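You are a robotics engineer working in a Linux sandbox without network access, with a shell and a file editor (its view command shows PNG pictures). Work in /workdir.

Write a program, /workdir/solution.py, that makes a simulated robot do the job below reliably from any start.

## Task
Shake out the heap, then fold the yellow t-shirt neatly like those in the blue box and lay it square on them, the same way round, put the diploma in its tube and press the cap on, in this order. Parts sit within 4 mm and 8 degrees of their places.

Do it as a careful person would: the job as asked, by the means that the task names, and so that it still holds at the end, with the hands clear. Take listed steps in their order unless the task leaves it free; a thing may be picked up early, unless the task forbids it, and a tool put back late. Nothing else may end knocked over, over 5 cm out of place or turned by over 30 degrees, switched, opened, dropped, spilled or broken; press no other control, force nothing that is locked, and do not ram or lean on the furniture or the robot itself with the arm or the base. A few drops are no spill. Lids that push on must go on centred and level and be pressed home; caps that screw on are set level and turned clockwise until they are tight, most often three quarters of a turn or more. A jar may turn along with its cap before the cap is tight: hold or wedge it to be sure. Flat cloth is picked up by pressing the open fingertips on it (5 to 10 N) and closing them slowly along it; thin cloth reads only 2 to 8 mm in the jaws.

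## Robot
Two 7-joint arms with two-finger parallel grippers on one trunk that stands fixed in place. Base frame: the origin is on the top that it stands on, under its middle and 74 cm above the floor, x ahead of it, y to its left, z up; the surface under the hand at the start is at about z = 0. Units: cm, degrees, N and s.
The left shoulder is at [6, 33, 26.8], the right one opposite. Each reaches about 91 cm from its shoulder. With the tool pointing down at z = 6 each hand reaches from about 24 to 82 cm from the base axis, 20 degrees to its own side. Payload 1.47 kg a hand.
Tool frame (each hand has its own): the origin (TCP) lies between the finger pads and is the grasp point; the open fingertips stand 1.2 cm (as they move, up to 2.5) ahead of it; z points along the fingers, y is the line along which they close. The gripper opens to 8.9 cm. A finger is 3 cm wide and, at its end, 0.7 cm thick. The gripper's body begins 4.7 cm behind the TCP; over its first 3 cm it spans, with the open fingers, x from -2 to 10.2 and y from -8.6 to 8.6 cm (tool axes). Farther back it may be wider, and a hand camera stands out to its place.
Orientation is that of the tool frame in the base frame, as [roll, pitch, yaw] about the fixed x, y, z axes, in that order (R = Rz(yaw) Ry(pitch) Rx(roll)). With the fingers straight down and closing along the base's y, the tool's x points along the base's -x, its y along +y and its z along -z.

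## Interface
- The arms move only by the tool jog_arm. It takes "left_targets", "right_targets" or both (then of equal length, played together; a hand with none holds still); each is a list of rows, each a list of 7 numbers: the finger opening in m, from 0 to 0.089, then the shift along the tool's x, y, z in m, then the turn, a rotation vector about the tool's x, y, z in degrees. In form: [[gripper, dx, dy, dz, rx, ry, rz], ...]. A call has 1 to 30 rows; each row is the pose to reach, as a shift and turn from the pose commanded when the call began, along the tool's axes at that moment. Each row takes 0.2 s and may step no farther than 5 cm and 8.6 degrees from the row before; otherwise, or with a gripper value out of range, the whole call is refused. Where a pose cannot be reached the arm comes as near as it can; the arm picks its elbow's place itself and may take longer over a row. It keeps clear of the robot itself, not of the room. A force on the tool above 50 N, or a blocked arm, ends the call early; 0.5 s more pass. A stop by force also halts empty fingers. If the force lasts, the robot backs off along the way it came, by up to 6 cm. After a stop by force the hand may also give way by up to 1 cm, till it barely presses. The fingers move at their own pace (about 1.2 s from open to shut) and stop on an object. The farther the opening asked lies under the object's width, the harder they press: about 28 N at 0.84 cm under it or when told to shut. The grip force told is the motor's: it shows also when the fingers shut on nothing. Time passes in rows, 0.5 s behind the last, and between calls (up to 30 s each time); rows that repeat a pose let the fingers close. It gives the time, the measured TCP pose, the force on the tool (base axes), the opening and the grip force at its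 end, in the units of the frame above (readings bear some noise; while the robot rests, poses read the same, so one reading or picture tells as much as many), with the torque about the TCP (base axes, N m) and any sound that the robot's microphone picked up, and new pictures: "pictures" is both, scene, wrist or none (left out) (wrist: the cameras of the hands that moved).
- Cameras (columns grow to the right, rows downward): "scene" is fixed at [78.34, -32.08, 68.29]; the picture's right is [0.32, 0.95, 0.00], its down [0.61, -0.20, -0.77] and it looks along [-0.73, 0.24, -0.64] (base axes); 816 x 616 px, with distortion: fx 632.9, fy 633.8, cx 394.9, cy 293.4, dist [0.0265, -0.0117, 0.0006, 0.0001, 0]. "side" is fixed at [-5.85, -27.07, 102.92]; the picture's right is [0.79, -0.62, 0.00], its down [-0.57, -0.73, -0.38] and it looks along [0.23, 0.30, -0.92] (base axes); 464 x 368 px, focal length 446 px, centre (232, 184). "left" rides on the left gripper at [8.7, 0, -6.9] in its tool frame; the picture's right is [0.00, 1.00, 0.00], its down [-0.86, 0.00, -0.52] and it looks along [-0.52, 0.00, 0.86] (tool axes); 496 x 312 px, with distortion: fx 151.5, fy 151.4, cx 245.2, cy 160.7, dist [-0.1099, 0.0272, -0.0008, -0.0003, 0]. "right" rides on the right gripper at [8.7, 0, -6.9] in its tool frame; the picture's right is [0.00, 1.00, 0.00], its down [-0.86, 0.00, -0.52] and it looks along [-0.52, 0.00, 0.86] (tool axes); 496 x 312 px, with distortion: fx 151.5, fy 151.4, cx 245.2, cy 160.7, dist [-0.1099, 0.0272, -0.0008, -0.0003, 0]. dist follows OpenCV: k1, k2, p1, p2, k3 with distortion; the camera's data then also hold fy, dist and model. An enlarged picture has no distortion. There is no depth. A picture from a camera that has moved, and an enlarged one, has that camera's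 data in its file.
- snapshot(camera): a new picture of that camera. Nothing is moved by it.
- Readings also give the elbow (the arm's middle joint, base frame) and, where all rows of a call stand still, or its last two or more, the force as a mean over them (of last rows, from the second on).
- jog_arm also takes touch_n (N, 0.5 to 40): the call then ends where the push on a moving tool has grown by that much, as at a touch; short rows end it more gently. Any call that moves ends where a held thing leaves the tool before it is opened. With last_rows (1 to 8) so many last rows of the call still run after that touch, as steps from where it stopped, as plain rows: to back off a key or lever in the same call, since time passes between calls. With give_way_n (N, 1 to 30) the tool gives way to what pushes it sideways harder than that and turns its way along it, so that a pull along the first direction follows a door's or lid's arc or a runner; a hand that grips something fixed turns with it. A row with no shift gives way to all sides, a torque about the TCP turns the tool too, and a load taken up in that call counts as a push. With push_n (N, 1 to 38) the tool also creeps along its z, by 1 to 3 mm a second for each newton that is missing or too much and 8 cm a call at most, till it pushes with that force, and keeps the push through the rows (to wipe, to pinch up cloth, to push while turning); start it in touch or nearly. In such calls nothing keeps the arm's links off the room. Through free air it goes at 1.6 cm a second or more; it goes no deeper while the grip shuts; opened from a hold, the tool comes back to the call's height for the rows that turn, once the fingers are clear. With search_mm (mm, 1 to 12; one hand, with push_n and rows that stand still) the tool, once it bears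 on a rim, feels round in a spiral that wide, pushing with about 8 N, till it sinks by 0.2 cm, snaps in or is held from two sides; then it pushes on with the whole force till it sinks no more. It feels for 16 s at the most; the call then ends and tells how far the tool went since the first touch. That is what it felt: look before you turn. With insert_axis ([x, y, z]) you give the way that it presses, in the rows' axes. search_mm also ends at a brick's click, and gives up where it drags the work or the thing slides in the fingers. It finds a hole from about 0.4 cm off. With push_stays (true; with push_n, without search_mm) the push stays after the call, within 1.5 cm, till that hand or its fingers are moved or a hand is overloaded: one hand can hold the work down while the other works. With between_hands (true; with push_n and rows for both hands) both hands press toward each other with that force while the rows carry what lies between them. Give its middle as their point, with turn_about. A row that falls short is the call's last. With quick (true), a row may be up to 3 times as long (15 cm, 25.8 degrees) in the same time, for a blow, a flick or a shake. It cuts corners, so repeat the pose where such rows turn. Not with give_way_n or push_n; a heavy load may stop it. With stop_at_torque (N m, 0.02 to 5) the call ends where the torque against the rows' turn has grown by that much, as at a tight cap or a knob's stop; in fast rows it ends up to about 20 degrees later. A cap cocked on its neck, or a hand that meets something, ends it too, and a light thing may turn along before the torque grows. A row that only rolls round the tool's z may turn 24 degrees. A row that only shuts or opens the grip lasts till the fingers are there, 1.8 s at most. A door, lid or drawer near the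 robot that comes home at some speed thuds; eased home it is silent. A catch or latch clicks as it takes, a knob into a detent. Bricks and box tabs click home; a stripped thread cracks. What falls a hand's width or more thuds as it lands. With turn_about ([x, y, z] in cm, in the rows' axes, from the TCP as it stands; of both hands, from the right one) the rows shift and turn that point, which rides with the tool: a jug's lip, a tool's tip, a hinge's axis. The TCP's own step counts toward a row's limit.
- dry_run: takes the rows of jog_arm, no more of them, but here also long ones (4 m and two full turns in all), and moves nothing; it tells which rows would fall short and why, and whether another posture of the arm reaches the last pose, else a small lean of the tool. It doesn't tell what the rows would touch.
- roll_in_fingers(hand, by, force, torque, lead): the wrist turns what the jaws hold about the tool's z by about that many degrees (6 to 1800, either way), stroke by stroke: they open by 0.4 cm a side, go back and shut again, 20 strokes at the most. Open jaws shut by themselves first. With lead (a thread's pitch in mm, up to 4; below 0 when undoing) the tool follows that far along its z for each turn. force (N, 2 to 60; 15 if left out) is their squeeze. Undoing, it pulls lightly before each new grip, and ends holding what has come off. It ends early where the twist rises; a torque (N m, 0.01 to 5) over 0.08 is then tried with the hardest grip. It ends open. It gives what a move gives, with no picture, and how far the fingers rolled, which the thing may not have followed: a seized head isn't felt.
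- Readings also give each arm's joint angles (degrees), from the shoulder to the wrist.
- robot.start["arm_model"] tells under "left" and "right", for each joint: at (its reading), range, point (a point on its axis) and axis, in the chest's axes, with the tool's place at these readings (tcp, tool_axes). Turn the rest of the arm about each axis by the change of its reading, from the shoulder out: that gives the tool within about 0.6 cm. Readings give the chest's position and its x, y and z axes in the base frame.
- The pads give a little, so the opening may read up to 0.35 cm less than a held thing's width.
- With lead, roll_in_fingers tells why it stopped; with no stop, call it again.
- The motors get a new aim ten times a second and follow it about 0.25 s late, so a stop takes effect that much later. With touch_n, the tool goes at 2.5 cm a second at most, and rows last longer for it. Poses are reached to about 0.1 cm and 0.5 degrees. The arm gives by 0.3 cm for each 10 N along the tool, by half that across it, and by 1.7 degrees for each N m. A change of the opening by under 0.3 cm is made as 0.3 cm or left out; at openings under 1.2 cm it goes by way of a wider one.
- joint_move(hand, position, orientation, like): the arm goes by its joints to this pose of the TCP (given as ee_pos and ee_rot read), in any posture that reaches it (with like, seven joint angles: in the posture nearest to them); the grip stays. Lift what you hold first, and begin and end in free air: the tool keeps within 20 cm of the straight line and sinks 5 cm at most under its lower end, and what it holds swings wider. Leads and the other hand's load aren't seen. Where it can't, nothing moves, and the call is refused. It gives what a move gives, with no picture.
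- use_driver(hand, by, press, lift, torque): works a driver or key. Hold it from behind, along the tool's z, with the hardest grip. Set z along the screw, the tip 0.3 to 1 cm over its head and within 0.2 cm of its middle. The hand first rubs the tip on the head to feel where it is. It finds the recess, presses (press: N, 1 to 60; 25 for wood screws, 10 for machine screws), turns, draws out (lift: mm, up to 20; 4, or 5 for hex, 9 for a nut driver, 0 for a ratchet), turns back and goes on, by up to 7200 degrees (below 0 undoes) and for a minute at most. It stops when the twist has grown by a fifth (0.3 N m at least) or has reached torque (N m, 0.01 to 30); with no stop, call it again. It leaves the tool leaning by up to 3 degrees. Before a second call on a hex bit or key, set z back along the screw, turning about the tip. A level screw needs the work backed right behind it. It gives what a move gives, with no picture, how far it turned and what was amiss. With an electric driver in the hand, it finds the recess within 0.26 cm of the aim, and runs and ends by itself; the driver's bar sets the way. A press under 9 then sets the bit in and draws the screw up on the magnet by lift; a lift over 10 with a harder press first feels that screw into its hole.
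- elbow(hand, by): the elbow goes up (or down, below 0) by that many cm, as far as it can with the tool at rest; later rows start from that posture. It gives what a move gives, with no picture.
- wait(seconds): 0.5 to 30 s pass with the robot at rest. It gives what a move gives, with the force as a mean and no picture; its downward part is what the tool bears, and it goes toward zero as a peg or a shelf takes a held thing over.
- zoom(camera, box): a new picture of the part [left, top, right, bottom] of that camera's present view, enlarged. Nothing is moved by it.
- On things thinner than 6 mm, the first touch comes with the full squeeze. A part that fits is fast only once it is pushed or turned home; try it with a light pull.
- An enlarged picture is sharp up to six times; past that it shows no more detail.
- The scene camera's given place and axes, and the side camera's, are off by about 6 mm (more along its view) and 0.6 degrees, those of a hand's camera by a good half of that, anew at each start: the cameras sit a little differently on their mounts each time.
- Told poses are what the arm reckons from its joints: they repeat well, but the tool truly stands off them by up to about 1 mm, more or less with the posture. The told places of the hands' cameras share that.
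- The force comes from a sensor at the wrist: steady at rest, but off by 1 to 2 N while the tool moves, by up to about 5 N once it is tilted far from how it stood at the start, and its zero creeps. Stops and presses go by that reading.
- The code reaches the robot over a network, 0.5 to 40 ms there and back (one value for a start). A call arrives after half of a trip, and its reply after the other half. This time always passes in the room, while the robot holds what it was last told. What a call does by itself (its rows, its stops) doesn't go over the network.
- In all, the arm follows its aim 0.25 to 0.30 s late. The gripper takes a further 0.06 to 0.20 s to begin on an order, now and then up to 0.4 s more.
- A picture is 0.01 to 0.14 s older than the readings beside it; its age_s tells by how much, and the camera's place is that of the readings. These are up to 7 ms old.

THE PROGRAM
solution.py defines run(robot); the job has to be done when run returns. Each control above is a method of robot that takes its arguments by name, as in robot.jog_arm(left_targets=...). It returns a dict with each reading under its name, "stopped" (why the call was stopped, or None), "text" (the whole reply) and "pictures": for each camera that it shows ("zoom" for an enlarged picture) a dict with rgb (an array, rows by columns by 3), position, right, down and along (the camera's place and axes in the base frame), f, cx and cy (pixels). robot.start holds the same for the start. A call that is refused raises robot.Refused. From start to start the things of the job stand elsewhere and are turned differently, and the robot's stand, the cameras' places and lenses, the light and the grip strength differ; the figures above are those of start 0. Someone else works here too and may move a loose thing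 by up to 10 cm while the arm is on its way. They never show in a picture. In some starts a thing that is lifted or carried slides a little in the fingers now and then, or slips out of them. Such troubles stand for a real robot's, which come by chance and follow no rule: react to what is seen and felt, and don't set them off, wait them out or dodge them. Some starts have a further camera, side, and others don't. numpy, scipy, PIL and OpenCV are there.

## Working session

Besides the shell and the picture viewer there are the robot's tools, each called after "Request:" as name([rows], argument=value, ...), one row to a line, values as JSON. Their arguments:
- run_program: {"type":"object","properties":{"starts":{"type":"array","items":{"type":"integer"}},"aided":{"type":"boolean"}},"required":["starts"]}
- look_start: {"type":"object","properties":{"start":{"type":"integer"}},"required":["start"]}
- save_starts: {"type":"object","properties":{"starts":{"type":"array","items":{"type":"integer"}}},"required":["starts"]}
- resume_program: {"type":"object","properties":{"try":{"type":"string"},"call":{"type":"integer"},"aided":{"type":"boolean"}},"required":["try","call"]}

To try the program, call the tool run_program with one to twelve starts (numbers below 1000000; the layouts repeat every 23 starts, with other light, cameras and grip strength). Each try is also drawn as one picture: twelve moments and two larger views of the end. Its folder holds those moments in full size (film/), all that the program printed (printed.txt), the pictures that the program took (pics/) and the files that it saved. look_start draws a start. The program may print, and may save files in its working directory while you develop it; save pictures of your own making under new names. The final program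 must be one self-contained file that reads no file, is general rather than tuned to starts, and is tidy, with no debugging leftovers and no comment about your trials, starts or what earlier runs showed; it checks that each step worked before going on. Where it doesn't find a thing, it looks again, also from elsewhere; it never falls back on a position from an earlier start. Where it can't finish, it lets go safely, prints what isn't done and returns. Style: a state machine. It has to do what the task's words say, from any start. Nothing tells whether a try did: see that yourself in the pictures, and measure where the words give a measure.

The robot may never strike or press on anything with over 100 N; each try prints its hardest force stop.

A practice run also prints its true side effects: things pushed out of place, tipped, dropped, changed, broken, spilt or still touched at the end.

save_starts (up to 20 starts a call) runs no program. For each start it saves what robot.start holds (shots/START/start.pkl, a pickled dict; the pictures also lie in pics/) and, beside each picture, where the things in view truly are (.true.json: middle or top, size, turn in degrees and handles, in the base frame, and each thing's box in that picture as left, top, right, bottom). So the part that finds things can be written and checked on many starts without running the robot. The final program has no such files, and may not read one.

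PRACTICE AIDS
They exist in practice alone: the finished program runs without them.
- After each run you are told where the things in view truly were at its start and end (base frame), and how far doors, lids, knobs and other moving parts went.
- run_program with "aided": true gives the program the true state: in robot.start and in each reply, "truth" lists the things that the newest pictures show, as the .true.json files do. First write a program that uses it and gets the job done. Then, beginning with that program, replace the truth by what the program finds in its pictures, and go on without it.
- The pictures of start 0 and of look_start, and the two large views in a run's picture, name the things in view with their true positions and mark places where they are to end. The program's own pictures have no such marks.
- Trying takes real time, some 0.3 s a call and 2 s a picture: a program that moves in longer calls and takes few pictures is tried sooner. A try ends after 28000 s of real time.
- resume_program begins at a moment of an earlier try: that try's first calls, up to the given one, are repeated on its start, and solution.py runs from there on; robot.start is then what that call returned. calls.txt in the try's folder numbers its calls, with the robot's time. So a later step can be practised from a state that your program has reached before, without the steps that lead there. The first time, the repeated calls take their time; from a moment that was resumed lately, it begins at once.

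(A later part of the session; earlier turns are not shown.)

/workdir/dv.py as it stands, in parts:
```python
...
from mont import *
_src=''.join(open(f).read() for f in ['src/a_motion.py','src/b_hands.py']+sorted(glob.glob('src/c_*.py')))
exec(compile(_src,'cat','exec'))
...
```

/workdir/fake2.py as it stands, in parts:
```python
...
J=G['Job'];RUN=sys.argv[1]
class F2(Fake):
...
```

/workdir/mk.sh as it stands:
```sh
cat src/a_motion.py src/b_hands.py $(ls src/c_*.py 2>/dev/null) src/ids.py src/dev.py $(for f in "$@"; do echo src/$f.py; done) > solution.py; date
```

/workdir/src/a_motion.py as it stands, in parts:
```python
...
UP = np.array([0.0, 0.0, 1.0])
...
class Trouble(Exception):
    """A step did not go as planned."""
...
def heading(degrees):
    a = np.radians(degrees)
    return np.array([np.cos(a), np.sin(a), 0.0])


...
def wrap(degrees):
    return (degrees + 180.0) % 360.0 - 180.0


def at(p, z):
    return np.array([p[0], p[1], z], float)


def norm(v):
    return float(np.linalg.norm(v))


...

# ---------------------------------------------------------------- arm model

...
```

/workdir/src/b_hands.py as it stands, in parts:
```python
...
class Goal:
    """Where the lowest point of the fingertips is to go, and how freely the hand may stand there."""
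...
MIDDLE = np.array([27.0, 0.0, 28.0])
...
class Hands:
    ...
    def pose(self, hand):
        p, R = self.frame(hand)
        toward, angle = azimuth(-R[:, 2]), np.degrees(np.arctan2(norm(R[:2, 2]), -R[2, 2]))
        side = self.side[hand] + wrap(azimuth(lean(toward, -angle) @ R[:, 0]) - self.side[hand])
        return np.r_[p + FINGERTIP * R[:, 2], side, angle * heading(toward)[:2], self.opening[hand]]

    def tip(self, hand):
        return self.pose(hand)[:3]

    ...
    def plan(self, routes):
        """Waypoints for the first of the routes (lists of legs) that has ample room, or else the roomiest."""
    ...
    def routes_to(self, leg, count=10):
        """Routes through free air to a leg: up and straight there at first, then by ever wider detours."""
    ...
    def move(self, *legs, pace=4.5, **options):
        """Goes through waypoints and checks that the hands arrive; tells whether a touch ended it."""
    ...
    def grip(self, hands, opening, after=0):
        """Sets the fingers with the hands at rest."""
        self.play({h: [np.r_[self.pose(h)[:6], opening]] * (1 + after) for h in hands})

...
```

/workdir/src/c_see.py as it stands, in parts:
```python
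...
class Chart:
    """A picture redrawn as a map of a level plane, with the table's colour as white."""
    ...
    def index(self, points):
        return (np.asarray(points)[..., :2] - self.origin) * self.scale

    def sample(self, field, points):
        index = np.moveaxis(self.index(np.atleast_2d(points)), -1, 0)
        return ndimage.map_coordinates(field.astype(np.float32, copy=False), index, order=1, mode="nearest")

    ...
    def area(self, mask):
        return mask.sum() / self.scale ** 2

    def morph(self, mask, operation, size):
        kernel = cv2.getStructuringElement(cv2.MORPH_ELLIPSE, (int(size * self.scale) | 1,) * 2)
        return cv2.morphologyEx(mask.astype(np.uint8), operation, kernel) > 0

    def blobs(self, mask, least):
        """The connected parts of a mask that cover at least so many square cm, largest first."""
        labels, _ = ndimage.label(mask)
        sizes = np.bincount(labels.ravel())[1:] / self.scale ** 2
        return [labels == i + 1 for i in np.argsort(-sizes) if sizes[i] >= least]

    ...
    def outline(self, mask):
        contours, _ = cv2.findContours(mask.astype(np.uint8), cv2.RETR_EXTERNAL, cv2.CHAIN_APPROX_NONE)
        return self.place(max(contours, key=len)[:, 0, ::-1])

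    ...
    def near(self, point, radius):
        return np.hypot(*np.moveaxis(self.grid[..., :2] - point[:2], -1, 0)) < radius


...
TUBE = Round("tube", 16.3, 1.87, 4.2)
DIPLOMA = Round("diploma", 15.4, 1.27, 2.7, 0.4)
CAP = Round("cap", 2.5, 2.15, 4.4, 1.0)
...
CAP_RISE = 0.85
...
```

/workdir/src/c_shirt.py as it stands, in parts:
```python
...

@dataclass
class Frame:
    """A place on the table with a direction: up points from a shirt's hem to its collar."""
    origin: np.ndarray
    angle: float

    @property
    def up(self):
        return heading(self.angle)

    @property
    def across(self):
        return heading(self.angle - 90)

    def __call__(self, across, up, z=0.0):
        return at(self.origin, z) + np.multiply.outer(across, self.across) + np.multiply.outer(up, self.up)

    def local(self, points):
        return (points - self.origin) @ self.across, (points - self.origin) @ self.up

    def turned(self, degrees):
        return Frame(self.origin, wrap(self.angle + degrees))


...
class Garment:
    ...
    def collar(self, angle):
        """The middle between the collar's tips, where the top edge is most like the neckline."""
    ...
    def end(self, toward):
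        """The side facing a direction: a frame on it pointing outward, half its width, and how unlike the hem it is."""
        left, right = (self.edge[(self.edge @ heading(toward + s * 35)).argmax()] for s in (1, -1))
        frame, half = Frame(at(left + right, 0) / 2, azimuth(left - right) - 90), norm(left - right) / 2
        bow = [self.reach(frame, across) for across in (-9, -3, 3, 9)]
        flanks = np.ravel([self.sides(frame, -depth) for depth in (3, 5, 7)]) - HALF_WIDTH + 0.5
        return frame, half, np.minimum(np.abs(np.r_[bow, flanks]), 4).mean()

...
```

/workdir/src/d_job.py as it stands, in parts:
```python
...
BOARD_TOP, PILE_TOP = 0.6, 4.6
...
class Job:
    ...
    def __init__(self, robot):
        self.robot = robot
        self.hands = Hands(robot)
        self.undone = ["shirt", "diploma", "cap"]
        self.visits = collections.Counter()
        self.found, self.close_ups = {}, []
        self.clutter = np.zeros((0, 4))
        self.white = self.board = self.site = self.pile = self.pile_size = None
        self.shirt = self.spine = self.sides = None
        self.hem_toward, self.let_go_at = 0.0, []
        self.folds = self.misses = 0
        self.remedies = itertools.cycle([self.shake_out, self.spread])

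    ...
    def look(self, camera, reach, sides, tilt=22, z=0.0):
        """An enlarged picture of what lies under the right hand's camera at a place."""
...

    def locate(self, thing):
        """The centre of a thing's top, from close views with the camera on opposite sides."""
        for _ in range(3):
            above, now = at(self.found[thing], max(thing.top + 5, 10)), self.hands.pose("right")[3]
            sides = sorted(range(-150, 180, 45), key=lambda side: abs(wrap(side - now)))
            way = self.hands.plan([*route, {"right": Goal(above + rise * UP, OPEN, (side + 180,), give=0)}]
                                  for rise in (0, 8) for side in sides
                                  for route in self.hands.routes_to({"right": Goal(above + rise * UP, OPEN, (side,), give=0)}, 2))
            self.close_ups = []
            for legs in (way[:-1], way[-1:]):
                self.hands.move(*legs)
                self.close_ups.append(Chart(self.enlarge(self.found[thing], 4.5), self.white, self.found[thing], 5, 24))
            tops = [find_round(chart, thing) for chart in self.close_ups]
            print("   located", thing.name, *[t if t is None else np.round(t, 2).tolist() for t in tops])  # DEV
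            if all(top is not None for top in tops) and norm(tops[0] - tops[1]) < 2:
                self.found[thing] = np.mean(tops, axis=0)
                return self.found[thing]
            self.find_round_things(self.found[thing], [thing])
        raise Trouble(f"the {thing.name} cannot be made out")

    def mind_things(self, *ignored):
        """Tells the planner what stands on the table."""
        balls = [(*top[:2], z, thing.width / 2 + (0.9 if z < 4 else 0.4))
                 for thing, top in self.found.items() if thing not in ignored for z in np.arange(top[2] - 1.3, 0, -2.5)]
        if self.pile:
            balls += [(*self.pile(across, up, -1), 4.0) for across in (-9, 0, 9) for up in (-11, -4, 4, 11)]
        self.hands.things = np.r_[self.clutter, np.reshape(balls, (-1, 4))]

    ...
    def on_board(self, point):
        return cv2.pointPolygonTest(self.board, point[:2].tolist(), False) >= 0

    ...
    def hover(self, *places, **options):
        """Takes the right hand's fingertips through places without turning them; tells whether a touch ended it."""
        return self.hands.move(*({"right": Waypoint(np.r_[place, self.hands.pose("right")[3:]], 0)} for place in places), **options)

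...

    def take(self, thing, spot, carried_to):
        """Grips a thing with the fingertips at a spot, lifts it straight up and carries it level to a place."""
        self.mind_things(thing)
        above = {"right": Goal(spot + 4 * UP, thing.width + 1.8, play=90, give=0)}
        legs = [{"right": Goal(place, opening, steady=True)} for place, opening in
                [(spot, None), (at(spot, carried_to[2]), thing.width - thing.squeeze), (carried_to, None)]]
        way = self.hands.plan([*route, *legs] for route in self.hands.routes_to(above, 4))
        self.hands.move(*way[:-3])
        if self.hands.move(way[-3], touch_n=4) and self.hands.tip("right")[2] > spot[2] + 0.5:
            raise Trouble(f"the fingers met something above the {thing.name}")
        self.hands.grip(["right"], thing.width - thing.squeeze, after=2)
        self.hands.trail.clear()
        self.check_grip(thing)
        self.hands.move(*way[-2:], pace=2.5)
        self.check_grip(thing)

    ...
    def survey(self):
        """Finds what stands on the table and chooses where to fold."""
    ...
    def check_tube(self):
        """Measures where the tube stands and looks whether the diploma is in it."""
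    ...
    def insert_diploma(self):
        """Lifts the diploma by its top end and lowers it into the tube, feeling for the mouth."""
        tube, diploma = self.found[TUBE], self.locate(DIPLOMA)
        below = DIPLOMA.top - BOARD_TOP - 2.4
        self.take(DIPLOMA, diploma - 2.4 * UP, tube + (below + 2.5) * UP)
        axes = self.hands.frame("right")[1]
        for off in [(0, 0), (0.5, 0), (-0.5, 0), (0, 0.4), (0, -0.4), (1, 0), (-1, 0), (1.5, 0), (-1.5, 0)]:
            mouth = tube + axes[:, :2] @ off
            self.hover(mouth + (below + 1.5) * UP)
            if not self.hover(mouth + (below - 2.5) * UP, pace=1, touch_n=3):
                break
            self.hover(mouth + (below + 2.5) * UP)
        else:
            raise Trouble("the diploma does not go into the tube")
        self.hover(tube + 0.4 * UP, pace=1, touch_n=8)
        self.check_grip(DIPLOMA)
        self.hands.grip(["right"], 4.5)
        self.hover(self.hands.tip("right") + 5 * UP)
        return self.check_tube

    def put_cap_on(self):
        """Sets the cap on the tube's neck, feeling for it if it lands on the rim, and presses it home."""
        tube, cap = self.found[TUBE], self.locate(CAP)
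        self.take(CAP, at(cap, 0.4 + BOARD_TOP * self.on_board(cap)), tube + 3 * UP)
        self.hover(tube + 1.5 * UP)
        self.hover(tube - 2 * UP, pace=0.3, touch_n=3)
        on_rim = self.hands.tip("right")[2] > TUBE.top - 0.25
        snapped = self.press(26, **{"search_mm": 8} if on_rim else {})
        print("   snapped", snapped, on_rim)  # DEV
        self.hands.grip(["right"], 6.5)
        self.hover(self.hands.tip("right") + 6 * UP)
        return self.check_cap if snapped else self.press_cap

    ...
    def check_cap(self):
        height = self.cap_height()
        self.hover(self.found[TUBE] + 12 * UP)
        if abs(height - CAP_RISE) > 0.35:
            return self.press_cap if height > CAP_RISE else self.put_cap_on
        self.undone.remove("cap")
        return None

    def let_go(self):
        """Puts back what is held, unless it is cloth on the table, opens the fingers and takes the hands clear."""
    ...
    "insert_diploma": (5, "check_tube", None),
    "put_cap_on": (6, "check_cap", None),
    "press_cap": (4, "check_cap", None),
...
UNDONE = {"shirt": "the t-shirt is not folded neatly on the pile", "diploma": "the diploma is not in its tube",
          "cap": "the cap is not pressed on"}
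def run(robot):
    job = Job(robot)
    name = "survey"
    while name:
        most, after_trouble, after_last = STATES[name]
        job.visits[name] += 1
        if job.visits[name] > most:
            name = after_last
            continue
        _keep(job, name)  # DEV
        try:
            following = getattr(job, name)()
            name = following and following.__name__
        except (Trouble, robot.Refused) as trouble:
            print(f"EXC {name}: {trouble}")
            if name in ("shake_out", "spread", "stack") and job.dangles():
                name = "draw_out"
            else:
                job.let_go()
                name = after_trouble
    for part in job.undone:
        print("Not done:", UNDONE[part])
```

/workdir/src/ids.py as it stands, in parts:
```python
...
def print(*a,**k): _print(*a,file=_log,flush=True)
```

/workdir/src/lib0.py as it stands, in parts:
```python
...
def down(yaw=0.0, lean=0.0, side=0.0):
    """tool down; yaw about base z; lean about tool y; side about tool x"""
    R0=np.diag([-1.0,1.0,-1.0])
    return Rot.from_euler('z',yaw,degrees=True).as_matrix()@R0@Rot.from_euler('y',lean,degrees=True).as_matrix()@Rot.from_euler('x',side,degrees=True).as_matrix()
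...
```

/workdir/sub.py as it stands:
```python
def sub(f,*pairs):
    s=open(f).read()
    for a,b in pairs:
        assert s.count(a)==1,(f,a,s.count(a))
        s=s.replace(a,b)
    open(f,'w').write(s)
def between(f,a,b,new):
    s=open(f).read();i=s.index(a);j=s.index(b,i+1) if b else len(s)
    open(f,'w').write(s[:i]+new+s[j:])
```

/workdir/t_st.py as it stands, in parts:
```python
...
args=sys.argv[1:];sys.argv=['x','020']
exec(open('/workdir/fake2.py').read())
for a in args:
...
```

Request:
run_program(starts=[0,1,2,3,4,5,6,7,8,9,10,11], aided=true)

```text
start 0: the program ran to its end; ended at 1119 s after 807 calls; force stops 0; side effects: none; picture: runs/023_start0/film.png
truly, at the start (base frame, cm): yellow t-shirt middle [17.8, -11.0, 3.2], its own corners (two of the hem, then the upper outer ends) [[9.9, -11.5, 0.2], [17.1, -10.6, 0.1], [22.7, -20.8, 0.1], [12.3, -3.3, 0.1]], the middle of its top edge [26.2, -13.2, 0.5], 20% lying open; rolled diploma middle [41.0, -18.4, 8.0], turned 0.0 degrees; gold tube cap middle [41.0, -26.9, 1.6], turned 0.0 degrees; blue diploma tube middle [41.0, -9.9, 8.5], turned 0.0 degrees; diploma board middle [41.0, -17.9, 2.3], turned 0.0 degrees
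truly, at the end (base frame, cm): yellow t-shirt middle [17.8, -11.0, 3.2], its own corners (two of the hem, then the upper outer ends) [[9.9, -11.5, 0.2], [17.1, -10.6, 0.1], [22.7, -20.8, 0.1], [12.3, -3.3, 0.1]], the middle of its top edge [26.2, -13.2, 0.5], 20% lying open; rolled diploma middle [41.1, -10.0, 8.4], turned 1.0 degrees; gold tube cap middle [41.1, -9.9, 16.1], turned 1.0 degrees; blue diploma tube middle [41.1, -9.9, 8.5], turned 1.0 degrees; tea towel middle [34.2, 29.2, 2.6], its own corners [[36.4, 26.7, 0.2], [31.9, 42.9, 0.0], [39.6, 35.1, 1.2], [39.0, 15.2, 0.1]], 17% lying open; diploma board middle [41.0, -17.9, 2.3], turned 0.0 degrees

start 1: the program ran to its end; ended at 1119 s after 808 calls; force stops 0; side effects: none; picture: runs/023_start1/film.png
truly, at the start (base frame, cm): yellow t-shirt middle [17.2, -12.8, 3.2], its own corners (two of the hem, then the upper outer ends) [[25.1, -12.4, 0.2], [17.9, -13.3, 0.1], [12.2, -3.0, 0.1], [22.7, -20.5, 0.1]], the middle of its top edge [8.8, -10.6, 0.5], 20% lying open; rolled diploma middle [41.0, -18.4, 8.0], turned 0.0 degrees; gold tube cap middle [41.0, -26.9, 1.6], turned 0.0 degrees; blue diploma tube middle [41.0, -9.9, 8.5], turned 0.0 degrees; diploma board middle [41.0, -17.9, 2.3], turned 0.0 degrees
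truly, at the end (base frame, cm): yellow t-shirt middle [17.2, -12.8, 3.2], its own corners (two of the hem, then the upper outer ends) [[25.1, -12.4, 0.2], [17.9, -13.3, 0.1], [12.2, -3.0, 0.1], [22.7, -20.5, 0.1]], the middle of its top edge [8.8, -10.6, 0.5], 20% lying open; rolled diploma middle [40.9, -10.1, 8.4], turned 0.0 degrees; gold tube cap middle [41.1, -9.9, 16.1], turned 2.0 degrees; blue diploma tube middle [41.1, -9.9, 8.5], turned 0.0 degrees; tea towel middle [34.2, 29.2, 2.6], its own corners [[36.4, 26.7, 0.2], [31.9, 42.9, 0.0], [39.6, 35.1, 1.2], [39.0, 15.2, 0.1]], 17% lying open; diploma board middle [41.0, -17.9, 2.3], turned 0.0 degrees

start 2: the program ran to its end; ended at 1170 s after 813 calls; force stops 0; side effects: none; picture: runs/023_start2/film.png
truly, at the start (base frame, cm): yellow t-shirt middle [17.2, -12.8, 3.2], its own corners (two of the hem, then the upper outer ends) [[25.1, -12.4, 0.2], [17.9, -13.3, 0.1], [12.2, -3.0, 0.1], [22.7, -20.5, 0.1]], the middle of its top edge [8.8, -10.6, 0.5], 20% lying open; rolled diploma middle [41.0, -18.4, 8.0], turned 0.0 degrees; gold tube cap middle [41.0, -26.9, 1.6], turned 0.0 degrees; blue diploma tube middle [41.0, -9.9, 8.5], turned 0.0 degrees; diploma board middle [41.0, -17.9, 2.3], turned 0.0 degrees
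truly, at the end (base frame, cm): yellow t-shirt middle [17.2, -12.8, 3.2], its own corners (two of the hem, then the upper outer ends) [[25.1, -12.4, 0.2], [17.9, -13.3, 0.1], [12.2, -3.0, 0.1], [22.7, -20.5, 0.1]], the middle of its top edge [8.8, -10.6, 0.5], 20% lying open; rolled diploma middle [41.1, -10.0, 8.4], turned 3.0 degrees; gold tube cap middle [41.0, -9.9, 16.1], turned 1.0 degrees; blue diploma tube middle [41.0, -9.9, 8.5], turned 2.0 degrees; tea towel middle [34.2, 29.2, 2.6], its own corners [[36.4, 26.7, 0.2], [31.9, 42.9, 0.0], [39.6, 35.1, 1.2], [39.0, 15.2, 0.1]], 17% lying open; diploma board middle [41.0, -17.9, 2.3], turned 0.0 degrees

start 3: the program ran to its end; ended at 1120 s after 807 calls; force stops 0; side effects: none; picture: runs/023_start3/film.png
truly, at the start (base frame, cm): yellow t-shirt middle [17.2, -12.8, 3.2], its own corners (two of the hem, then the upper outer ends) [[25.1, -12.4, 0.2], [17.9, -13.3, 0.1], [12.2, -3.0, 0.1], [22.7, -20.5, 0.1]], the middle of its top edge [8.8, -10.6, 0.5], 20% lying open; rolled diploma middle [41.0, -18.4, 8.0], turned 0.0 degrees; gold tube cap middle [41.0, -26.9, 1.6], turned 0.0 degrees; blue diploma tube middle [41.0, -9.9, 8.5], turned 0.0 degrees; diploma board middle [41.0, -17.9, 2.3], turned 0.0 degrees
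truly, at the end (base frame, cm): yellow t-shirt middle [17.2, -12.8, 3.2], its own corners (two of the hem, then the upper outer ends) [[25.1, -12.4, 0.2], [17.9, -13.3, 0.1], [12.2, -3.0, 0.1], [22.7, -20.5, 0.1]], the middle of its top edge [8.8, -10.6, 0.5], 20% lying open; rolled diploma middle [41.2, -9.9, 8.4], turned 2.0 degrees; gold tube cap middle [41.1, -9.9, 16.1], turned 3.0 degrees; blue diploma tube middle [41.1, -9.9, 8.5], turned 3.0 degrees; tea towel middle [34.2, 29.2, 2.6], its own corners [[36.4, 26.7, 0.2], [31.9, 42.9, 0.0], [39.6, 35.1, 1.2], [39.0, 15.2, 0.1]], 17% lying open; diploma board middle [41.0, -17.9, 2.3], turned 0.0 degrees

start 4: the program ran to its end; ended at 1137 s after 807 calls; force stops 0; side effects: none; picture: runs/023_start4/film.png
truly, at the start (base frame, cm): yellow t-shirt middle [17.8, -11.0, 3.2], its own corners (two of the hem, then the upper outer ends) [[9.9, -11.5, 0.2], [17.1, -10.6, 0.1], [22.7, -20.8, 0.1], [12.3, -3.3, 0.1]], the middle of its top edge [26.2, -13.2, 0.5], 20% lying open; rolled diploma middle [41.0, -18.4, 8.0], turned 0.0 degrees; gold tube cap middle [41.0, -26.9, 1.6], turned 0.0 degrees; blue diploma tube middle [41.0, -9.9, 8.5], turned 0.0 degrees; diploma board middle [41.0, -17.9, 2.3], turned 0.0 degrees
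truly, at the end (base frame, cm): yellow t-shirt middle [17.8, -11.0, 3.2], its own corners (two of the hem, then the upper outer ends) [[9.9, -11.5, 0.2], [17.1, -10.6, 0.1], [22.7, -20.8, 0.1], [12.3, -3.3, 0.1]], the middle of its top edge [26.2, -13.2, 0.5], 20% lying open; rolled diploma middle [41.1, -9.9, 8.4], turned 2.0 degrees; gold tube cap middle [41.1, -9.9, 16.1], turned 2.0 degrees; blue diploma tube middle [41.1, -9.9, 8.5], turned 2.0 degrees; tea towel middle [34.2, 29.2, 2.6], its own corners [[36.4, 26.7, 0.2], [31.9, 42.9, 0.0], [39.6, 35.1, 1.2], [39.0, 15.2, 0.1]], 17% lying open; diploma board middle [41.0, -17.9, 2.3], turned 0.0 degrees

start 5: the program ran to its end; ended at 1161 s after 807 calls; force stops 0; side effects: none; picture: runs/023_start5/film.png
truly, at the start (base frame, cm): yellow t-shirt middle [17.8, -11.0, 3.2], its own corners (two of the hem, then the upper outer ends) [[9.9, -11.5, 0.2], [17.1, -10.6, 0.1], [22.7, -20.8, 0.1], [12.3, -3.3, 0.1]], the middle of its top edge [26.2, -13.2, 0.5], 20% lying open; rolled diploma middle [41.0, -18.4, 8.0], turned 0.0 degrees; gold tube cap middle [41.0, -26.9, 1.6], turned 0.0 degrees; blue diploma tube middle [41.0, -9.9, 8.5], turned 0.0 degrees; diploma board middle [41.0, -17.9, 2.3], turned 0.0 degrees
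truly, at the end (base frame, cm): yellow t-shirt middle [17.8, -11.0, 3.2], its own corners (two of the hem, then the upper outer ends) [[9.9, -11.5, 0.2], [17.1, -10.6, 0.1], [22.7, -20.8, 0.1], [12.3, -3.3, 0.1]], the middle of its top edge [26.2, -13.2, 0.5], 20% lying open; rolled diploma middle [41.1, -10.0, 8.4], turned 3.0 degrees; gold tube cap middle [41.1, -9.9, 16.1], turned 6.0 degrees; blue diploma tube middle [41.1, -9.9, 8.5], turned 3.0 degrees; tea towel middle [34.2, 29.2, 2.6], its own corners [[36.4, 26.7, 0.2], [31.9, 42.9, 0.0], [39.6, 35.1, 1.2], [39.0, 15.2, 0.1]], 17% lying open; diploma board middle [41.0, -17.9, 2.3], turned 0.0 degrees

start 6: the program ran to its end; ended at 1150 s after 807 calls; force stops 0; side effects: none; picture: runs/023_start6/film.png
truly, at the start (base frame, cm): yellow t-shirt middle [17.2, -12.8, 3.2], its own corners (two of the hem, then the upper outer ends) [[25.1, -12.4, 0.2], [17.9, -13.3, 0.1], [12.2, -3.0, 0.1], [22.7, -20.5, 0.1]], the middle of its top edge [8.8, -10.6, 0.5], 20% lying open; rolled diploma middle [41.0, -18.4, 8.0], turned 0.0 degrees; gold tube cap middle [41.0, -26.9, 1.6], turned 0.0 degrees; blue diploma tube middle [41.0, -9.9, 8.5], turned 0.0 degrees; diploma board middle [41.0, -17.9, 2.3], turned 0.0 degrees
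truly, at the end (base frame, cm): yellow t-shirt middle [17.2, -12.8, 3.2], its own corners (two of the hem, then the upper outer ends) [[25.1, -12.4, 0.2], [17.9, -13.3, 0.1], [12.2, -3.0, 0.1], [22.7, -20.5, 0.1]], the middle of its top edge [8.8, -10.6, 0.5], 20% lying open; rolled diploma middle [41.0, -9.8, 8.4], turned 2.0 degrees; gold tube cap middle [41.1, -9.9, 16.1], turned 3.0 degrees; blue diploma tube middle [41.1, -9.9, 8.5], turned 2.0 degrees; tea towel middle [34.2, 29.2, 2.6], its own corners [[36.4, 26.7, 0.2], [31.9, 42.9, 0.0], [39.6, 35.1, 1.2], [39.0, 15.2, 0.1]], 17% lying open; diploma board middle [41.0, -17.9, 2.3], turned 0.0 degrees

start 7: the program ran to its end; ended at 1149 s after 809 calls; force stops 0; side effects: none; picture: runs/023_start7/film.png
truly, at the start (base frame, cm): yellow t-shirt middle [17.8, -11.0, 3.2], its own corners (two of the hem, then the upper outer ends) [[9.9, -11.5, 0.2], [17.1, -10.6, 0.1], [22.7, -20.8, 0.1], [12.3, -3.3, 0.1]], the middle of its top edge [26.2, -13.2, 0.5], 20% lying open; rolled diploma middle [41.0, -18.4, 8.0], turned 0.0 degrees; gold tube cap middle [41.0, -26.9, 1.6], turned 0.0 degrees; blue diploma tube middle [41.0, -9.9, 8.5], turned 0.0 degrees; diploma board middle [41.0, -17.9, 2.3], turned 0.0 degrees
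truly, at the end (base frame, cm): yellow t-shirt middle [17.8, -11.0, 3.2], its own corners (two of the hem, then the upper outer ends) [[9.9, -11.5, 0.2], [17.1, -10.6, 0.1], [22.7, -20.8, 0.1], [12.3, -3.3, 0.1]], the middle of its top edge [26.2, -13.2, 0.5], 20% lying open; rolled diploma middle [40.9, -10.1, 8.4], turned 2.0 degrees; gold tube cap middle [40.9, -9.9, 16.1], turned 2.0 degrees; blue diploma tube middle [40.9, -9.9, 8.5], turned 2.0 degrees; tea towel middle [34.2, 29.2, 2.6], its own corners [[36.4, 26.7, 0.2], [31.9, 42.9, 0.0], [39.6, 35.1, 1.2], [39.0, 15.2, 0.1]], 17% lying open; diploma board middle [41.0, -17.9, 2.3], turned 0.0 degrees

start 8: the program ran to its end; ended at 1127 s after 807 calls; force stops 0; side effects: none; picture: runs/023_start8/film.png
truly, at the start (base frame, cm): yellow t-shirt middle [17.2, -12.8, 3.2], its own corners (two of the hem, then the upper outer ends) [[25.1, -12.4, 0.2], [17.9, -13.3, 0.1], [12.2, -3.0, 0.1], [22.7, -20.5, 0.1]], the middle of its top edge [8.8, -10.6, 0.5], 20% lying open; rolled diploma middle [41.0, -18.4, 8.0], turned 0.0 degrees; gold tube cap middle [41.0, -26.9, 1.6], turned 0.0 degrees; blue diploma tube middle [41.0, -9.9, 8.5], turned 0.0 degrees; diploma board middle [41.0, -17.9, 2.3], turned 0.0 degrees; tea towel middle [34.2, 29.2, 2.6], its own corners [[36.4, 26.7, 0.2], [31.9, 42.9, 0.0], [39.6, 35.1, 1.2], [39.0, 15.2, 0.1]], 17% lying open
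truly, at the end (base frame, cm): yellow t-shirt middle [17.2, -12.8, 3.2], its own corners (two of the hem, then the upper outer ends) [[25.1, -12.4, 0.2], [17.9, -13.3, 0.1], [12.2, -3.0, 0.1], [22.7, -20.5, 0.1]], the middle of its top edge [8.8, -10.6, 0.5], 20% lying open; rolled diploma middle [41.1, -10.0, 8.4], turned 3.0 degrees; gold tube cap middle [41.1, -9.9, 16.1], turned 2.0 degrees; blue diploma tube middle [41.1, -9.9, 8.5], turned 2.0 degrees; tea towel middle [34.2, 29.2, 2.6], its own corners [[36.4, 26.7, 0.2], [31.9, 42.9, 0.0], [39.6, 35.1, 1.2], [39.0, 15.2, 0.1]], 17% lying open; diploma board middle [41.0, -17.9, 2.3], turned 0.0 degrees

start 9: the program ran to its end; ended at 1108 s after 808 calls; force stops 0; side effects: none; picture: runs/023_start9/film.png
truly, at the start (base frame, cm): yellow t-shirt middle [17.2, -12.8, 3.2], its own corners (two of the hem, then the upper outer ends) [[25.1, -12.4, 0.2], [17.9, -13.3, 0.1], [12.2, -3.0, 0.1], [22.7, -20.5, 0.1]], the middle of its top edge [8.8, -10.6, 0.5], 20% lying open; rolled diploma middle [41.0, -18.4, 8.0], turned 0.0 degrees; gold tube cap middle [41.0, -26.9, 1.6], turned 0.0 degrees; blue diploma tube middle [41.0, -9.9, 8.5], turned 0.0 degrees; diploma board middle [41.0, -17.9, 2.3], turned 0.0 degrees; tea towel middle [34.2, 29.2, 2.6], its own corners [[36.4, 26.7, 0.2], [31.9, 42.9, 0.0], [39.6, 35.1, 1.2], [39.0, 15.2, 0.1]], 17% lying open
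truly, at the end (base frame, cm): yellow t-shirt middle [17.2, -12.8, 3.2], its own corners (two of the hem, then the upper outer ends) [[25.1, -12.4, 0.2], [17.9, -13.3, 0.1], [12.2, -3.0, 0.1], [22.7, -20.5, 0.1]], the middle of its top edge [8.8, -10.6, 0.5], 20% lying open; rolled diploma middle [41.1, -9.9, 8.4], turned 1.0 degrees; gold tube cap middle [41.2, -9.9, 16.1], turned 1.0 degrees; blue diploma tube middle [41.2, -9.9, 8.5], turned 1.0 degrees; tea towel middle [34.2, 29.2, 2.6], its own corners [[36.4, 26.7, 0.2], [31.9, 42.9, 0.0], [39.6, 35.1, 1.2], [39.0, 15.2, 0.1]], 17% lying open; diploma board middle [41.0, -17.9, 2.3], turned 0.0 degrees

start 10: the program ran to its end; ended at 1151 s after 813 calls; force stops 0; side effects: none; picture: runs/023_start10/film.png
truly, at the start (base frame, cm): yellow t-shirt middle [17.8, -11.0, 3.2], its own corners (two of the hem, then the upper outer ends) [[9.9, -11.5, 0.2], [17.1, -10.6, 0.1], [22.7, -20.8, 0.1], [12.3, -3.3, 0.1]], the middle of its top edge [26.2, -13.2, 0.5], 20% lying open; rolled diploma middle [41.0, -18.4, 8.0], turned 0.0 degrees; gold tube cap middle [41.0, -26.9, 1.6], turned 0.0 degrees; blue diploma tube middle [41.0, -9.9, 8.5], turned 0.0 degrees; diploma board middle [41.0, -17.9, 2.3], turned 0.0 degrees
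truly, at the end (base frame, cm): yellow t-shirt middle [17.8, -11.0, 3.2], its own corners (two of the hem, then the upper outer ends) [[9.9, -11.5, 0.2], [17.1, -10.6, 0.1], [22.7, -20.8, 0.1], [12.3, -3.3, 0.1]], the middle of its top edge [26.2, -13.2, 0.5], 20% lying open; rolled diploma middle [41.1, -9.8, 8.4], turned 0.0 degrees; gold tube cap middle [41.1, -9.9, 16.1], turned 1.0 degrees; blue diploma tube middle [41.1, -9.9, 8.5], turned 1.0 degrees; tea towel middle [34.2, 29.2, 2.6], its own corners [[36.4, 26.7, 0.2], [31.9, 42.9, 0.0], [39.6, 35.1, 1.2], [39.0, 15.2, 0.1]], 17% lying open; diploma board middle [41.0, -17.9, 2.3], turned 0.0 degrees

start 11: the program ran to its end; ended at 1120 s after 808 calls; force stops 0; side effects: none; picture: runs/023_start11/film.png
truly, at the start (base frame, cm): yellow t-shirt middle [17.8, -11.0, 3.2], its own corners (two of the hem, then the upper outer ends) [[9.9, -11.5, 0.2], [17.1, -10.6, 0.1], [22.7, -20.8, 0.1], [12.3, -3.3, 0.1]], the middle of its top edge [26.2, -13.2, 0.5], 20% lying open; rolled diploma middle [41.0, -18.4, 8.0], turned 0.0 degrees; gold tube cap middle [41.0, -26.9, 1.6], turned 0.0 degrees; blue diploma tube middle [41.0, -9.9, 8.5], turned 0.0 degrees; diploma board middle [41.0, -17.9, 2.3], turned 0.0 degrees
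truly, at the end (base frame, cm): yellow t-shirt middle [17.8, -11.0, 3.2], its own corners (two of the hem, then the upper outer ends) [[9.9, -11.5, 0.2], [17.1, -10.6, 0.1], [22.7, -20.8, 0.1], [12.3, -3.3, 0.1]], the middle of its top edge [26.2, -13.2, 0.5], 20% lying open; rolled diploma middle [40.9, -10.0, 8.4], turned 2.0 degrees; gold tube cap middle [41.1, -9.9, 16.1], turned 2.0 degrees; blue diploma tube middle [41.1, -9.9, 8.5], turned 2.0 degrees; tea towel middle [34.2, 29.2, 2.6], its own corners [[36.4, 26.7, 0.2], [31.9, 42.9, 0.0], [39.6, 35.1, 1.2], [39.0, 15.2, 0.1]], 17% lying open; diploma board middle [41.0, -17.9, 2.3], turned 0.0 degrees
```

```bash
cd /workdir; grep EXC runs/023_start0/log.txt | head -3; sed 's/ Q .*//' runs/023_start0/log.txt | tail -2 | cut -c1-200
```

```text
EXC assess: no clear way for the arms
EXC assess: no clear way for the arms
EXC assess: no clear way for the arms
[1119.0|2437] check_cap r:[40.9,-10.0,28.3] [-60,0,0] F[-0.4,-0.4,0.4] w1.51   
Not done: the t-shirt is not folded neatly on the pile
```

```bash
cd /workdir; cp src/d_job.py src/old_job9.py; cp src/c_see.py src/old_see9.txt; python - <<'E'
from sub import *
s=open('src/c_shirt.py').read();i=s.index('@dataclass\nclass Frame');j=s.index('@dataclass\nclass Grip')
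fr=s[i:j];open('src/c_shirt.py','w').write(s[:i]+s[j:])
sub('src/a_motion.py',("# ---------------------------------------------------------------- arm model",fr.replace("A place on the table with a direction: up points from a shirt's hem to its collar.","A place on the table with a direction, up, which on a shirt points from the hem to the collar.")+"# ---------------------------------------------------------------- arm model"))
open('src/c_see.py','a').write('''

def find_lying_diploma(chart):
    """A frame at the ribbon of a diploma that lies flat, pointing along it, or None."""
    shade = np.log(chart.rgb + 0.25).mean(-1)
    across, along = np.meshgrid(np.arange(-2.4, 2.5, 0.3), np.r_[-6.5:-1:0.5, 1.5:7:0.5])
    rolls = [(0.08, None)]
    for ribbon in chart.blobs(chart.red, 1):
        middle = chart.grid[ribbon].mean(0)
        if chart.area(ribbon) < 6 and chart.pale[chart.near(middle, 3)].mean() > 0.25:
            for frame in (Frame(middle, angle) for angle in range(180)):
                rolls.append((norm(np.median(np.diff(chart.sample(shade, frame(across, along))), axis=0)), frame))
    return max(rolls, key=lambda roll: roll[0])[1]


def find_loose_cap(chart):
    """A frame at the cap however it lies, pointing along its narrowest way, or None."""
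    for mask in chart.blobs(ndimage.binary_fill_holes(chart.morph(chart.yellow, cv2.MORPH_OPEN, 0.6)), 4):
        if chart.area(mask) < 27 and chart.area(chart.yellow & chart.near(chart.grid[mask].mean(0), 7)) < 32:
            middle, (first, second), angle = cv2.minAreaRect(chart.outline(mask)[:, :2].astype(np.float32))
            on_side = min(first, second) < 0.75 * max(first, second)
            return Frame(at(middle, CAP.width if on_side else CAP.top), angle + 90 * (first > second))
    return None
''')
sub('src/d_job.py',
('''    def locate(self, thing):''','''    def find_fallen(self, finder):
        """The frame that a finder gives for a thing lying near the tube, seen from straight above it, or None."""
        def seen_from(place, reach):
            return finder(Chart(self.look(at(place, 42), reach, (20, 60, -20)), self.white, at(place, 1.5), reach, 8))

        rough = next(filter(None, (seen_from(self.found[TUBE][:2] + shift, 24) for shift in [(0, -10), (-18, -8), (0, 14)])), None)
        return rough and seen_from(rough.origin, 10)

    def locate(self, thing):'''),
('''    "put_cap_on": (6,''','''    "turn_cap": (9, "turn_cap", None),
    "put_cap_on": (6,'''),
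("self.press_cap if height > CAP_RISE else self.put_cap_on","self.press_cap if height > CAP_RISE else self.turn_cap"),
("self.hem_toward, self.let_go_at = 0.0, []","self.hem_toward, self.mouth_toward, self.let_go_at = 0.0, 0.0, []"),
('''        self.take(CAP, at(cap, 0.4 + BOARD_TOP * self.on_board(cap)), tube + 3 * UP)
''','''        self.take(CAP, self.level_hold(self.low(cap, 0.4), tube + 3 * UP))
'''),
('''    def put_cap_on(self):''','''    def turn_cap(self):
        """Looks for a cap that is not on the tube, and gives it a quarter turn if it lies on its side or its back."""
        cap = self.find_fallen(find_loose_cap)
        if cap is None:
            raise Trouble("the cap is not in sight")
        self.found[CAP] = at(cap.origin, CAP.top)
        on_side = cap.origin[2] > CAP.top
        if not on_side and not self.cap_is_open():
            return self.put_cap_on
        ways = [self.mouth_toward + wrap(2 * (cap.angle - self.mouth_toward)) / 2 + off for off in (0, 180, 90, -90)[:4 - 2 * on_side]]
        self.take(CAP, [hold for way in ways for hold in self.tipping_holds(cap.origin + 0.7 * heading(way), way, at(MIDDLE, 20))])
        self.mouth_toward = self.hands.pose("right")[3]
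        self.hover(at(MIDDLE, 4))
        self.hover(at(MIDDLE, 1.25), pace=0.5, touch_n=3)
        self.hands.grip(["right"], 6.5)
        self.hover(at(MIDDLE, 12))
        return self.turn_cap

    def put_cap_on(self):'''))
between('src/d_job.py','    def take(self, thing, spot, carried_to):','        self.hands.grip(["right"], thing.width - thing.squeeze, after=2)','''    def low(self, spot, height):
        return at(spot, height + BOARD_TOP * self.on_board(spot))

    @staticmethod
    def level_hold(spot, place):
        """The hold that carries a thing from a spot to a place without turning it."""
        return [(Goal(spot, play=90), Goal(place, steady=True))]

    def tipping_holds(self, spot, toward, place):
        """Holds that tip a lying thing on its way to a place, so that what faces a direction comes to face down."""
        return [(Goal(self.low(spot, 0.25), sides=(toward,), tilt=-65 * heading(toward)),
                 Goal(place, spin=spin, tilt=25 * heading(toward + spin), give=0)) for spin in (0, 90, -90)]

    def take(self, thing, holds):
        """Grips a thing, lifts it straight up and carries it on, by the first hold that the arm has room for."""
        def routes(grip, carried):
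            above = replace(grip, tip=grip.tip + 5 * UP, opening=thing.width + 1.8, give=0)
            goals = Goal(grip.tip, steady=True), Goal(at(grip.tip, carried.tip[2]), thing.width - thing.squeeze, steady=True), carried
            return ([*route, *({"right": goal} for goal in goals)] for route in self.hands.routes_to({"right": above}, 4))

        self.mind_things(thing)
        way = self.hands.plan(itertools.chain(*zip(*itertools.starmap(routes, holds))))
        self.hands.move(*way[:-3])
        if self.hands.move(way[-3], touch_n=4) and self.hands.tip("right")[2] > way[-3]["right"].pose[2] + 0.5:
            raise Trouble(f"the fingers met something above the {thing.name}")
''')
between('src/d_job.py','        tube, diploma = self.found[TUBE], self.locate(DIPLOMA)','            self.hover(mouth + (below + 1.5) * UP)','''        tube, length = self.found[TUBE], DIPLOMA.top - BOARD_TOP
        below = length - 2.4
        over = tube + (below + 2.5) * UP
        lying = self.visits["insert_diploma"] > 1 and self.find_fallen(find_lying_diploma)
        if lying:
            self.take(DIPLOMA, [hold for end in (lying, lying.turned(180))
                                for hold in self.tipping_holds(end(0, length / 2 - below), end.angle, over)])
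        else:
            self.take(DIPLOMA, self.level_hold(self.locate(DIPLOMA) + (below - length) * UP, over))
        hand = Frame(tube, self.hands.pose("right")[3] + 90)
        for off in [(0, 0), (0.5, 0), (-0.5, 0), (0, 0.4), (0, -0.4), (1, 0), (-1, 0), (1.5, 0), (-1.5, 0)]:
            mouth = hand(*off, TUBE.top)
''')
E
cat sub.py; sed -n '/def insert_diploma/,/def turn_cap/p' src/d_job.py; cut -c1-220 fake.py
```

```text
def sub(f,*pairs):
    s=open(f).read()
    for a,b in pairs:
        assert s.count(a)==1,(f,a,s.count(a))
        s=s.replace(a,b)
    open(f,'w').write(s)
def between(f,a,b,new):
    s=open(f).read();i=s.index(a);j=s.index(b,i+1) if b else len(s)
    open(f,'w').write(s[:i]+new+s[j:])
    def insert_diploma(self):
        """Lifts the diploma by its top end and lowers it into the tube, feeling for the mouth."""
        tube, length = self.found[TUBE], DIPLOMA.top - BOARD_TOP
        below = length - 2.4
        over = tube + (below + 2.5) * UP
        lying = self.visits["insert_diploma"] > 1 and self.find_fallen(find_lying_diploma)
        if lying:
            self.take(DIPLOMA, [hold for end in (lying, lying.turned(180))
                                for hold in self.tipping_holds(end(0, length / 2 - below), end.angle, over)])
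        else:
            self.take(DIPLOMA, self.level_hold(self.locate(DIPLOMA) + (below - length) * UP, over))
        hand = Frame(tube, self.hands.pose("right")[3] + 90)
        for off in [(0, 0), (0.5, 0), (-0.5, 0), (0, 0.4), (0, -0.4), (1, 0), (-1, 0), (1.5, 0), (-1.5, 0)]:
            mouth = hand(*off, TUBE.top)
            self.hover(mouth + (below + 1.5) * UP)
            if not self.hover(mouth + (below - 2.5) * UP, pace=1, touch_n=3):
                break
            self.hover(mouth + (below + 2.5) * UP)
        else:
            raise Trouble("the diploma does not go into the tube")
        self.hover(tube + 0.4 * UP, pace=1, touch_n=8)
        self.check_grip(DIPLOMA)
        self.hands.grip(["right"], 4.5)
        self.hover(self.hands.tip("right") + 5 * UP)
        return self.check_tube

    def turn_cap(self):
import sys,pickle,builtins,numpy as np
from scipy.spatial.transform import Rotation
import runpy
S=runpy.run_path('solution.py');G=S['run'].__globals__;G['print']=builtins.print
class Fake:
    class Refused(Exception):pass
    def __init__(s,k):
        s.start=pickle.load(open(f'/workdir/shots/{k}/start.pkl','rb'));s.t=0
        s.a={h:G['Arm'](s.start,h) for h in G['HANDS']};s.q={h:np.radians([s.start[h+'_joint angles']]) for h in s.a};s.w={h:8.9 for h in s.a}
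    def reply(s,extra=''):
        d={'stopped':None,'clock':s.t,'extra':extra,'text':''}
        for h in s.a:
            p,R=s.a[h].forward(s.q[h])[:2]
            d.update({h+'_ee_pos':p[0].tolist(),h+'_ee_rot':Rotation.from_matrix(R[0]).as_euler('xyz',degrees=True).tolist(),h+'_force':np.degrees(s.q[h][0]).round().astype(int).tolist(),h+'_width':s.w[h],h+'_grasp_force
        return d
    def jog_arm(s,left_targets=None,right_targets=None,**kw):
        T={h:t for h,t in(('left',left_targets),('right',right_targets)) if t}
        P={h:s.a[h].forward(s.q[h])[:2] for h in T};worst={}
        for i in range(len(next(iter(T.values())))):
            s.t+=.2
            for h in T:
                r=np.array(T[h][i]);p,R=P[h];s.w[h]=r[0]*100
                s.q[h],e=s.a[h].follow(s.q[h],p+R@r[1:4]*100,R@Rotation.from_rotvec(r[4:],degrees=True).as_matrix(),3)
                worst['miss'+h[0]]=min(worst.get('miss'+h[0],99),2.3-e[0])
            B={h:s.a[h].balls(s.q[h],s.w[h]) for h in s.a}
            for h in T: worst[h]=min(worst.get(h,99),G['clearance'](B[h],G['THINGS']).min())
            worst['arms']=min(worst.get('arms',99),G['gaps'](B['left'],G['RADII'],B['right'],G['RADII'])[0])
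        s.t+=.5
        return s.reply(' '.join(f'!!{k}={v:.1f}' for k,v in worst.items() if v<2))
    def joint_move(s,hand,position,orientation,like):
        s.q[hand]=np.radians([like]);s.t+=4;return s.reply()
    def elbow(s,hand,by):
        s.q[hand]=s.a[hand].elbow_up(s.q[hand])[0];s.t+=1.3;return s.reply('ELBOW')
    def snapshot(s,camera): return {'pictures':{camera:None}}
    def zoom(s,**k): return {'pictures':{'zoom':None}}
    def wait(s,seconds): return s.reply()
for k in sys.argv[1:]:
    builtins.print('---',k);G['run'](Fake(int(k)))
```

```bash
cd /workdir; export OMP_NUM_THREADS=1 OPENBLAS_NUM_THREADS=1; python - <<'E'
from sub import *
sub('src/d_job.py',("tilt=-65 * heading(toward)","tilt=-45 * heading(toward)"),("tilt=25 * heading(toward + spin)","tilt=45 * heading(toward + spin)"))
E
sh mk.sh d_job dev2
cat > t_drop.py <<'E'
import sys,re,glob,time
seed=int(sys.argv[1]);sys.argv=['x','022']
exec(open('/workdir/fake2.py').read())
rg=np.random.default_rng(seed)
for n in range(10):
    out=[];G['print']=lambda *a,**k:out.append(' '.join(map(str,a)))
    r=F2(4,50);j=J(r);j.visits['survey']=1;j.survey();j.check_tube()
    while 1:
        f=G['Frame'](np.array([rg.uniform(25,53),rg.uniform(-34,0),1.5]),rg.uniform(0,180))
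        if min(np.linalg.norm(f(0,u)[:2]-c) for u in range(-7,8) for c in([41,-10],[41,-18.4],[41,-27]))>4: break
    def ff(finder):
        j.look(G['at'](j.found[G['TUBE']][:2]+[0,-10],42),24,(20,60,-20));j.look(G['at'](f.origin,42),10,(20,60,-20));return f
    j.find_fallen=ff;res=[]
    for st in('insert_diploma','turn_cap'):
        out.clear();t=time.time();j.visits['insert_diploma']=2;j.cap_is_open=lambda:True
        if st=='turn_cap': f.origin[2]=rg.choice([2.5,4.4])
        try: getattr(j,st)();j.check_tube()
        except G['Trouble'] as e: out.append('EXC '+str(e));j.let_go();j.check_tube()
        if os.environ.get('V'): builtins.print(*[re.sub(r' Q .*','',o)[:220] for o in out],sep='\n')
        res+=[x for o in out for x in re.findall(r'<[1-9]\d* [-\d.]+>|!!\w+=(?:-|0)[\d.]+|EXC.*',o)]+[round(time.time()-t),'|']
    builtins.print(np.round([*f.origin,f.angle]).tolist(),*res,flush=True)
E
(python t_drop.py 1 > /tmp/a.txt 2>&1 & python t_drop.py 2 > /tmp/b.txt 2>&1; wait); cat /tmp/a.txt /tmp/b.txt
```

```text
Traceback (most recent call last):
  File "/workdir/t_drop.py", line 17, in <module>
    try: getattr(j,st)();j.check_tube()
                         ~~~~~~~~~~~~^^
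  File "<string>", line 51, in check_tube
  File "solution.py", line 1489, in check_tube
    self.undone.remove("diploma")
    ~~~~~~~~~~~~~~~~~~^^^^^^^^^^^
ValueError: list.remove(x): x not in list
Traceback (most recent call last):
  File "/workdir/t_drop.py", line 17, in <module>
    try: getattr(j,st)();j.check_tube()
                         ~~~~~~~~~~~~^^
  File "<string>", line 51, in check_tube
  File "solution.py", line 1489, in check_tube
    self.undone.remove("diploma")
    ~~~~~~~~~~~~~~~~~~^^^^^^^^^^^
ValueError: list.remove(x): x not in list
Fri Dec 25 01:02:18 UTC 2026
```

```bash
cd /workdir; export OMP_NUM_THREADS=1 OPENBLAS_NUM_THREADS=1; sed -i 's/self.undone.remove(/self.done.add(/; s/self.undone = \["shirt", "diploma", "cap"\]/self.done = set()/' src/d_job.py; python - <<'E'
from sub import *
sub('src/d_job.py',('''    for part in job.undone:
        print("Not done:", UNDONE[part])''','''    for part, words in UNDONE.items():
        if part not in job.done:
            print("Not done:", words)'''))
E
sh mk.sh d_job dev2
(python t_drop.py 1 > /tmp/a.txt 2>&1 & python t_drop.py 2 > /tmp/b.txt 2>&1; wait); cat /tmp/a.txt /tmp/b.txt
```

```text
[39.0, -2.0, 4.0, 26.0] <6 1.4> <1 2.6> 2 | <15 1.2> !!right=-0.1 !!right=0.2 !!right=-0.3 <1 2.3> 5 |
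[47.0, -24.0, 4.0, 82.0] <23 0.7> !!right=0.7 6 | <2 1.5> !!right=-1.2 !!right=-1.4 !!right=-1.4 !!right=-1.1 1 |
[29.0, -20.0, 4.0, 37.0] EXC no clear way for the arms <23 0.4> <2 3.3> 2 | EXC no clear way for the arms <23 0.4> <2 3.3> 2 |
[46.0, -24.0, 2.0, 87.0] <1 1.6> !!arms=-0.2 !!arms=-0.2 !!arms=0.6 1 | 0 |
[52.0, -1.0, 2.0, 130.0] 0 | <3 3.3> 1 |
[26.0, -16.0, 4.0, 83.0] <9 2.0> 1 | <10 2.4> <9 2.0> !!right=-0.4 !!right=-0.3 2 |
[27.0, -12.0, 2.0, 153.0] EXC no clear way for the arms <23 0.4> <2 3.3> 9 | !!right=-2.9 !!right=-3.5 !!right=-3.5 !!right=-2.4 <13 0.9> !!right=0.0 5 |
[32.0, -5.0, 4.0, 92.0] !!arms=-0.4 !!arms=-0.4 !!arms=0.5 0 | <6 2.6> 1 |
[30.0, -7.0, 2.0, 34.0] EXC no clear way for the arms <23 0.4> <2 3.3> 4 | <9 1.3> !!right=-0.7 !!right=-1.1 !!right=-1.0 !!right=-0.3 <1 2.3> 2 |
[49.0, -5.0, 2.0, 158.0] <23 0.6> !!right=0.8 !!right=0.6 6 | <15 2.5> <1 2.9> 3 |
[28.0, -14.0, 4.0, 131.0] <3 1.9> 1 | <10 2.3> <3 2.7> 1 |
[27.0, -25.0, 2.0, 118.0] 0 | <3 2.6> 1 |
[52.0, -11.0, 2.0, 70.0] 0 | <3 1.7> <1 2.5> 1 |
[28.0, -27.0, 2.0, 159.0] EXC no clear way for the arms <23 0.4> <2 3.3> 5 | <15 2.2> 1 |
[44.0, -5.0, 2.0, 116.0] <23 0.5> !!right=0.5 !!right=0.5 <2 3.3> 12 | <47 0.5> !!right=0.5 !!right=0.5 !!right=0.8 !!right=0.8 13 |
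[28.0, -33.0, 2.0, 126.0] 0 | <3 3.0> 0 |
[38.0, -3.0, 2.0, 150.0] <4 1.1> 1 | <12 2.2> !!right=-3.2 !!right=-3.8 !!right=-3.8 !!right=-2.7 EXC no clear way for the arms <31 0.4> !!right=-1.2 !!right=-1.2 <1 1.8> !!right=0.6 <2 3.3> 11 |
[52.0, -14.0, 2.0, 138.0] <2 1.4> 1 | <3 2.8> <1 2.2> 1 |
[30.0, -13.0, 2.0, 20.0] EXC no clear way for the arms <23 0.4> <2 3.3> 2 | <6 1.5> 1 |
[48.0, -31.0, 2.0, 81.0] !!arms=0.7 !!arms=0.7 0 | !!right=-1.2 !!right=-1.5 !!right=-1.5 !!right=-1.1 0 |
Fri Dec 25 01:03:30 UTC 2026
```

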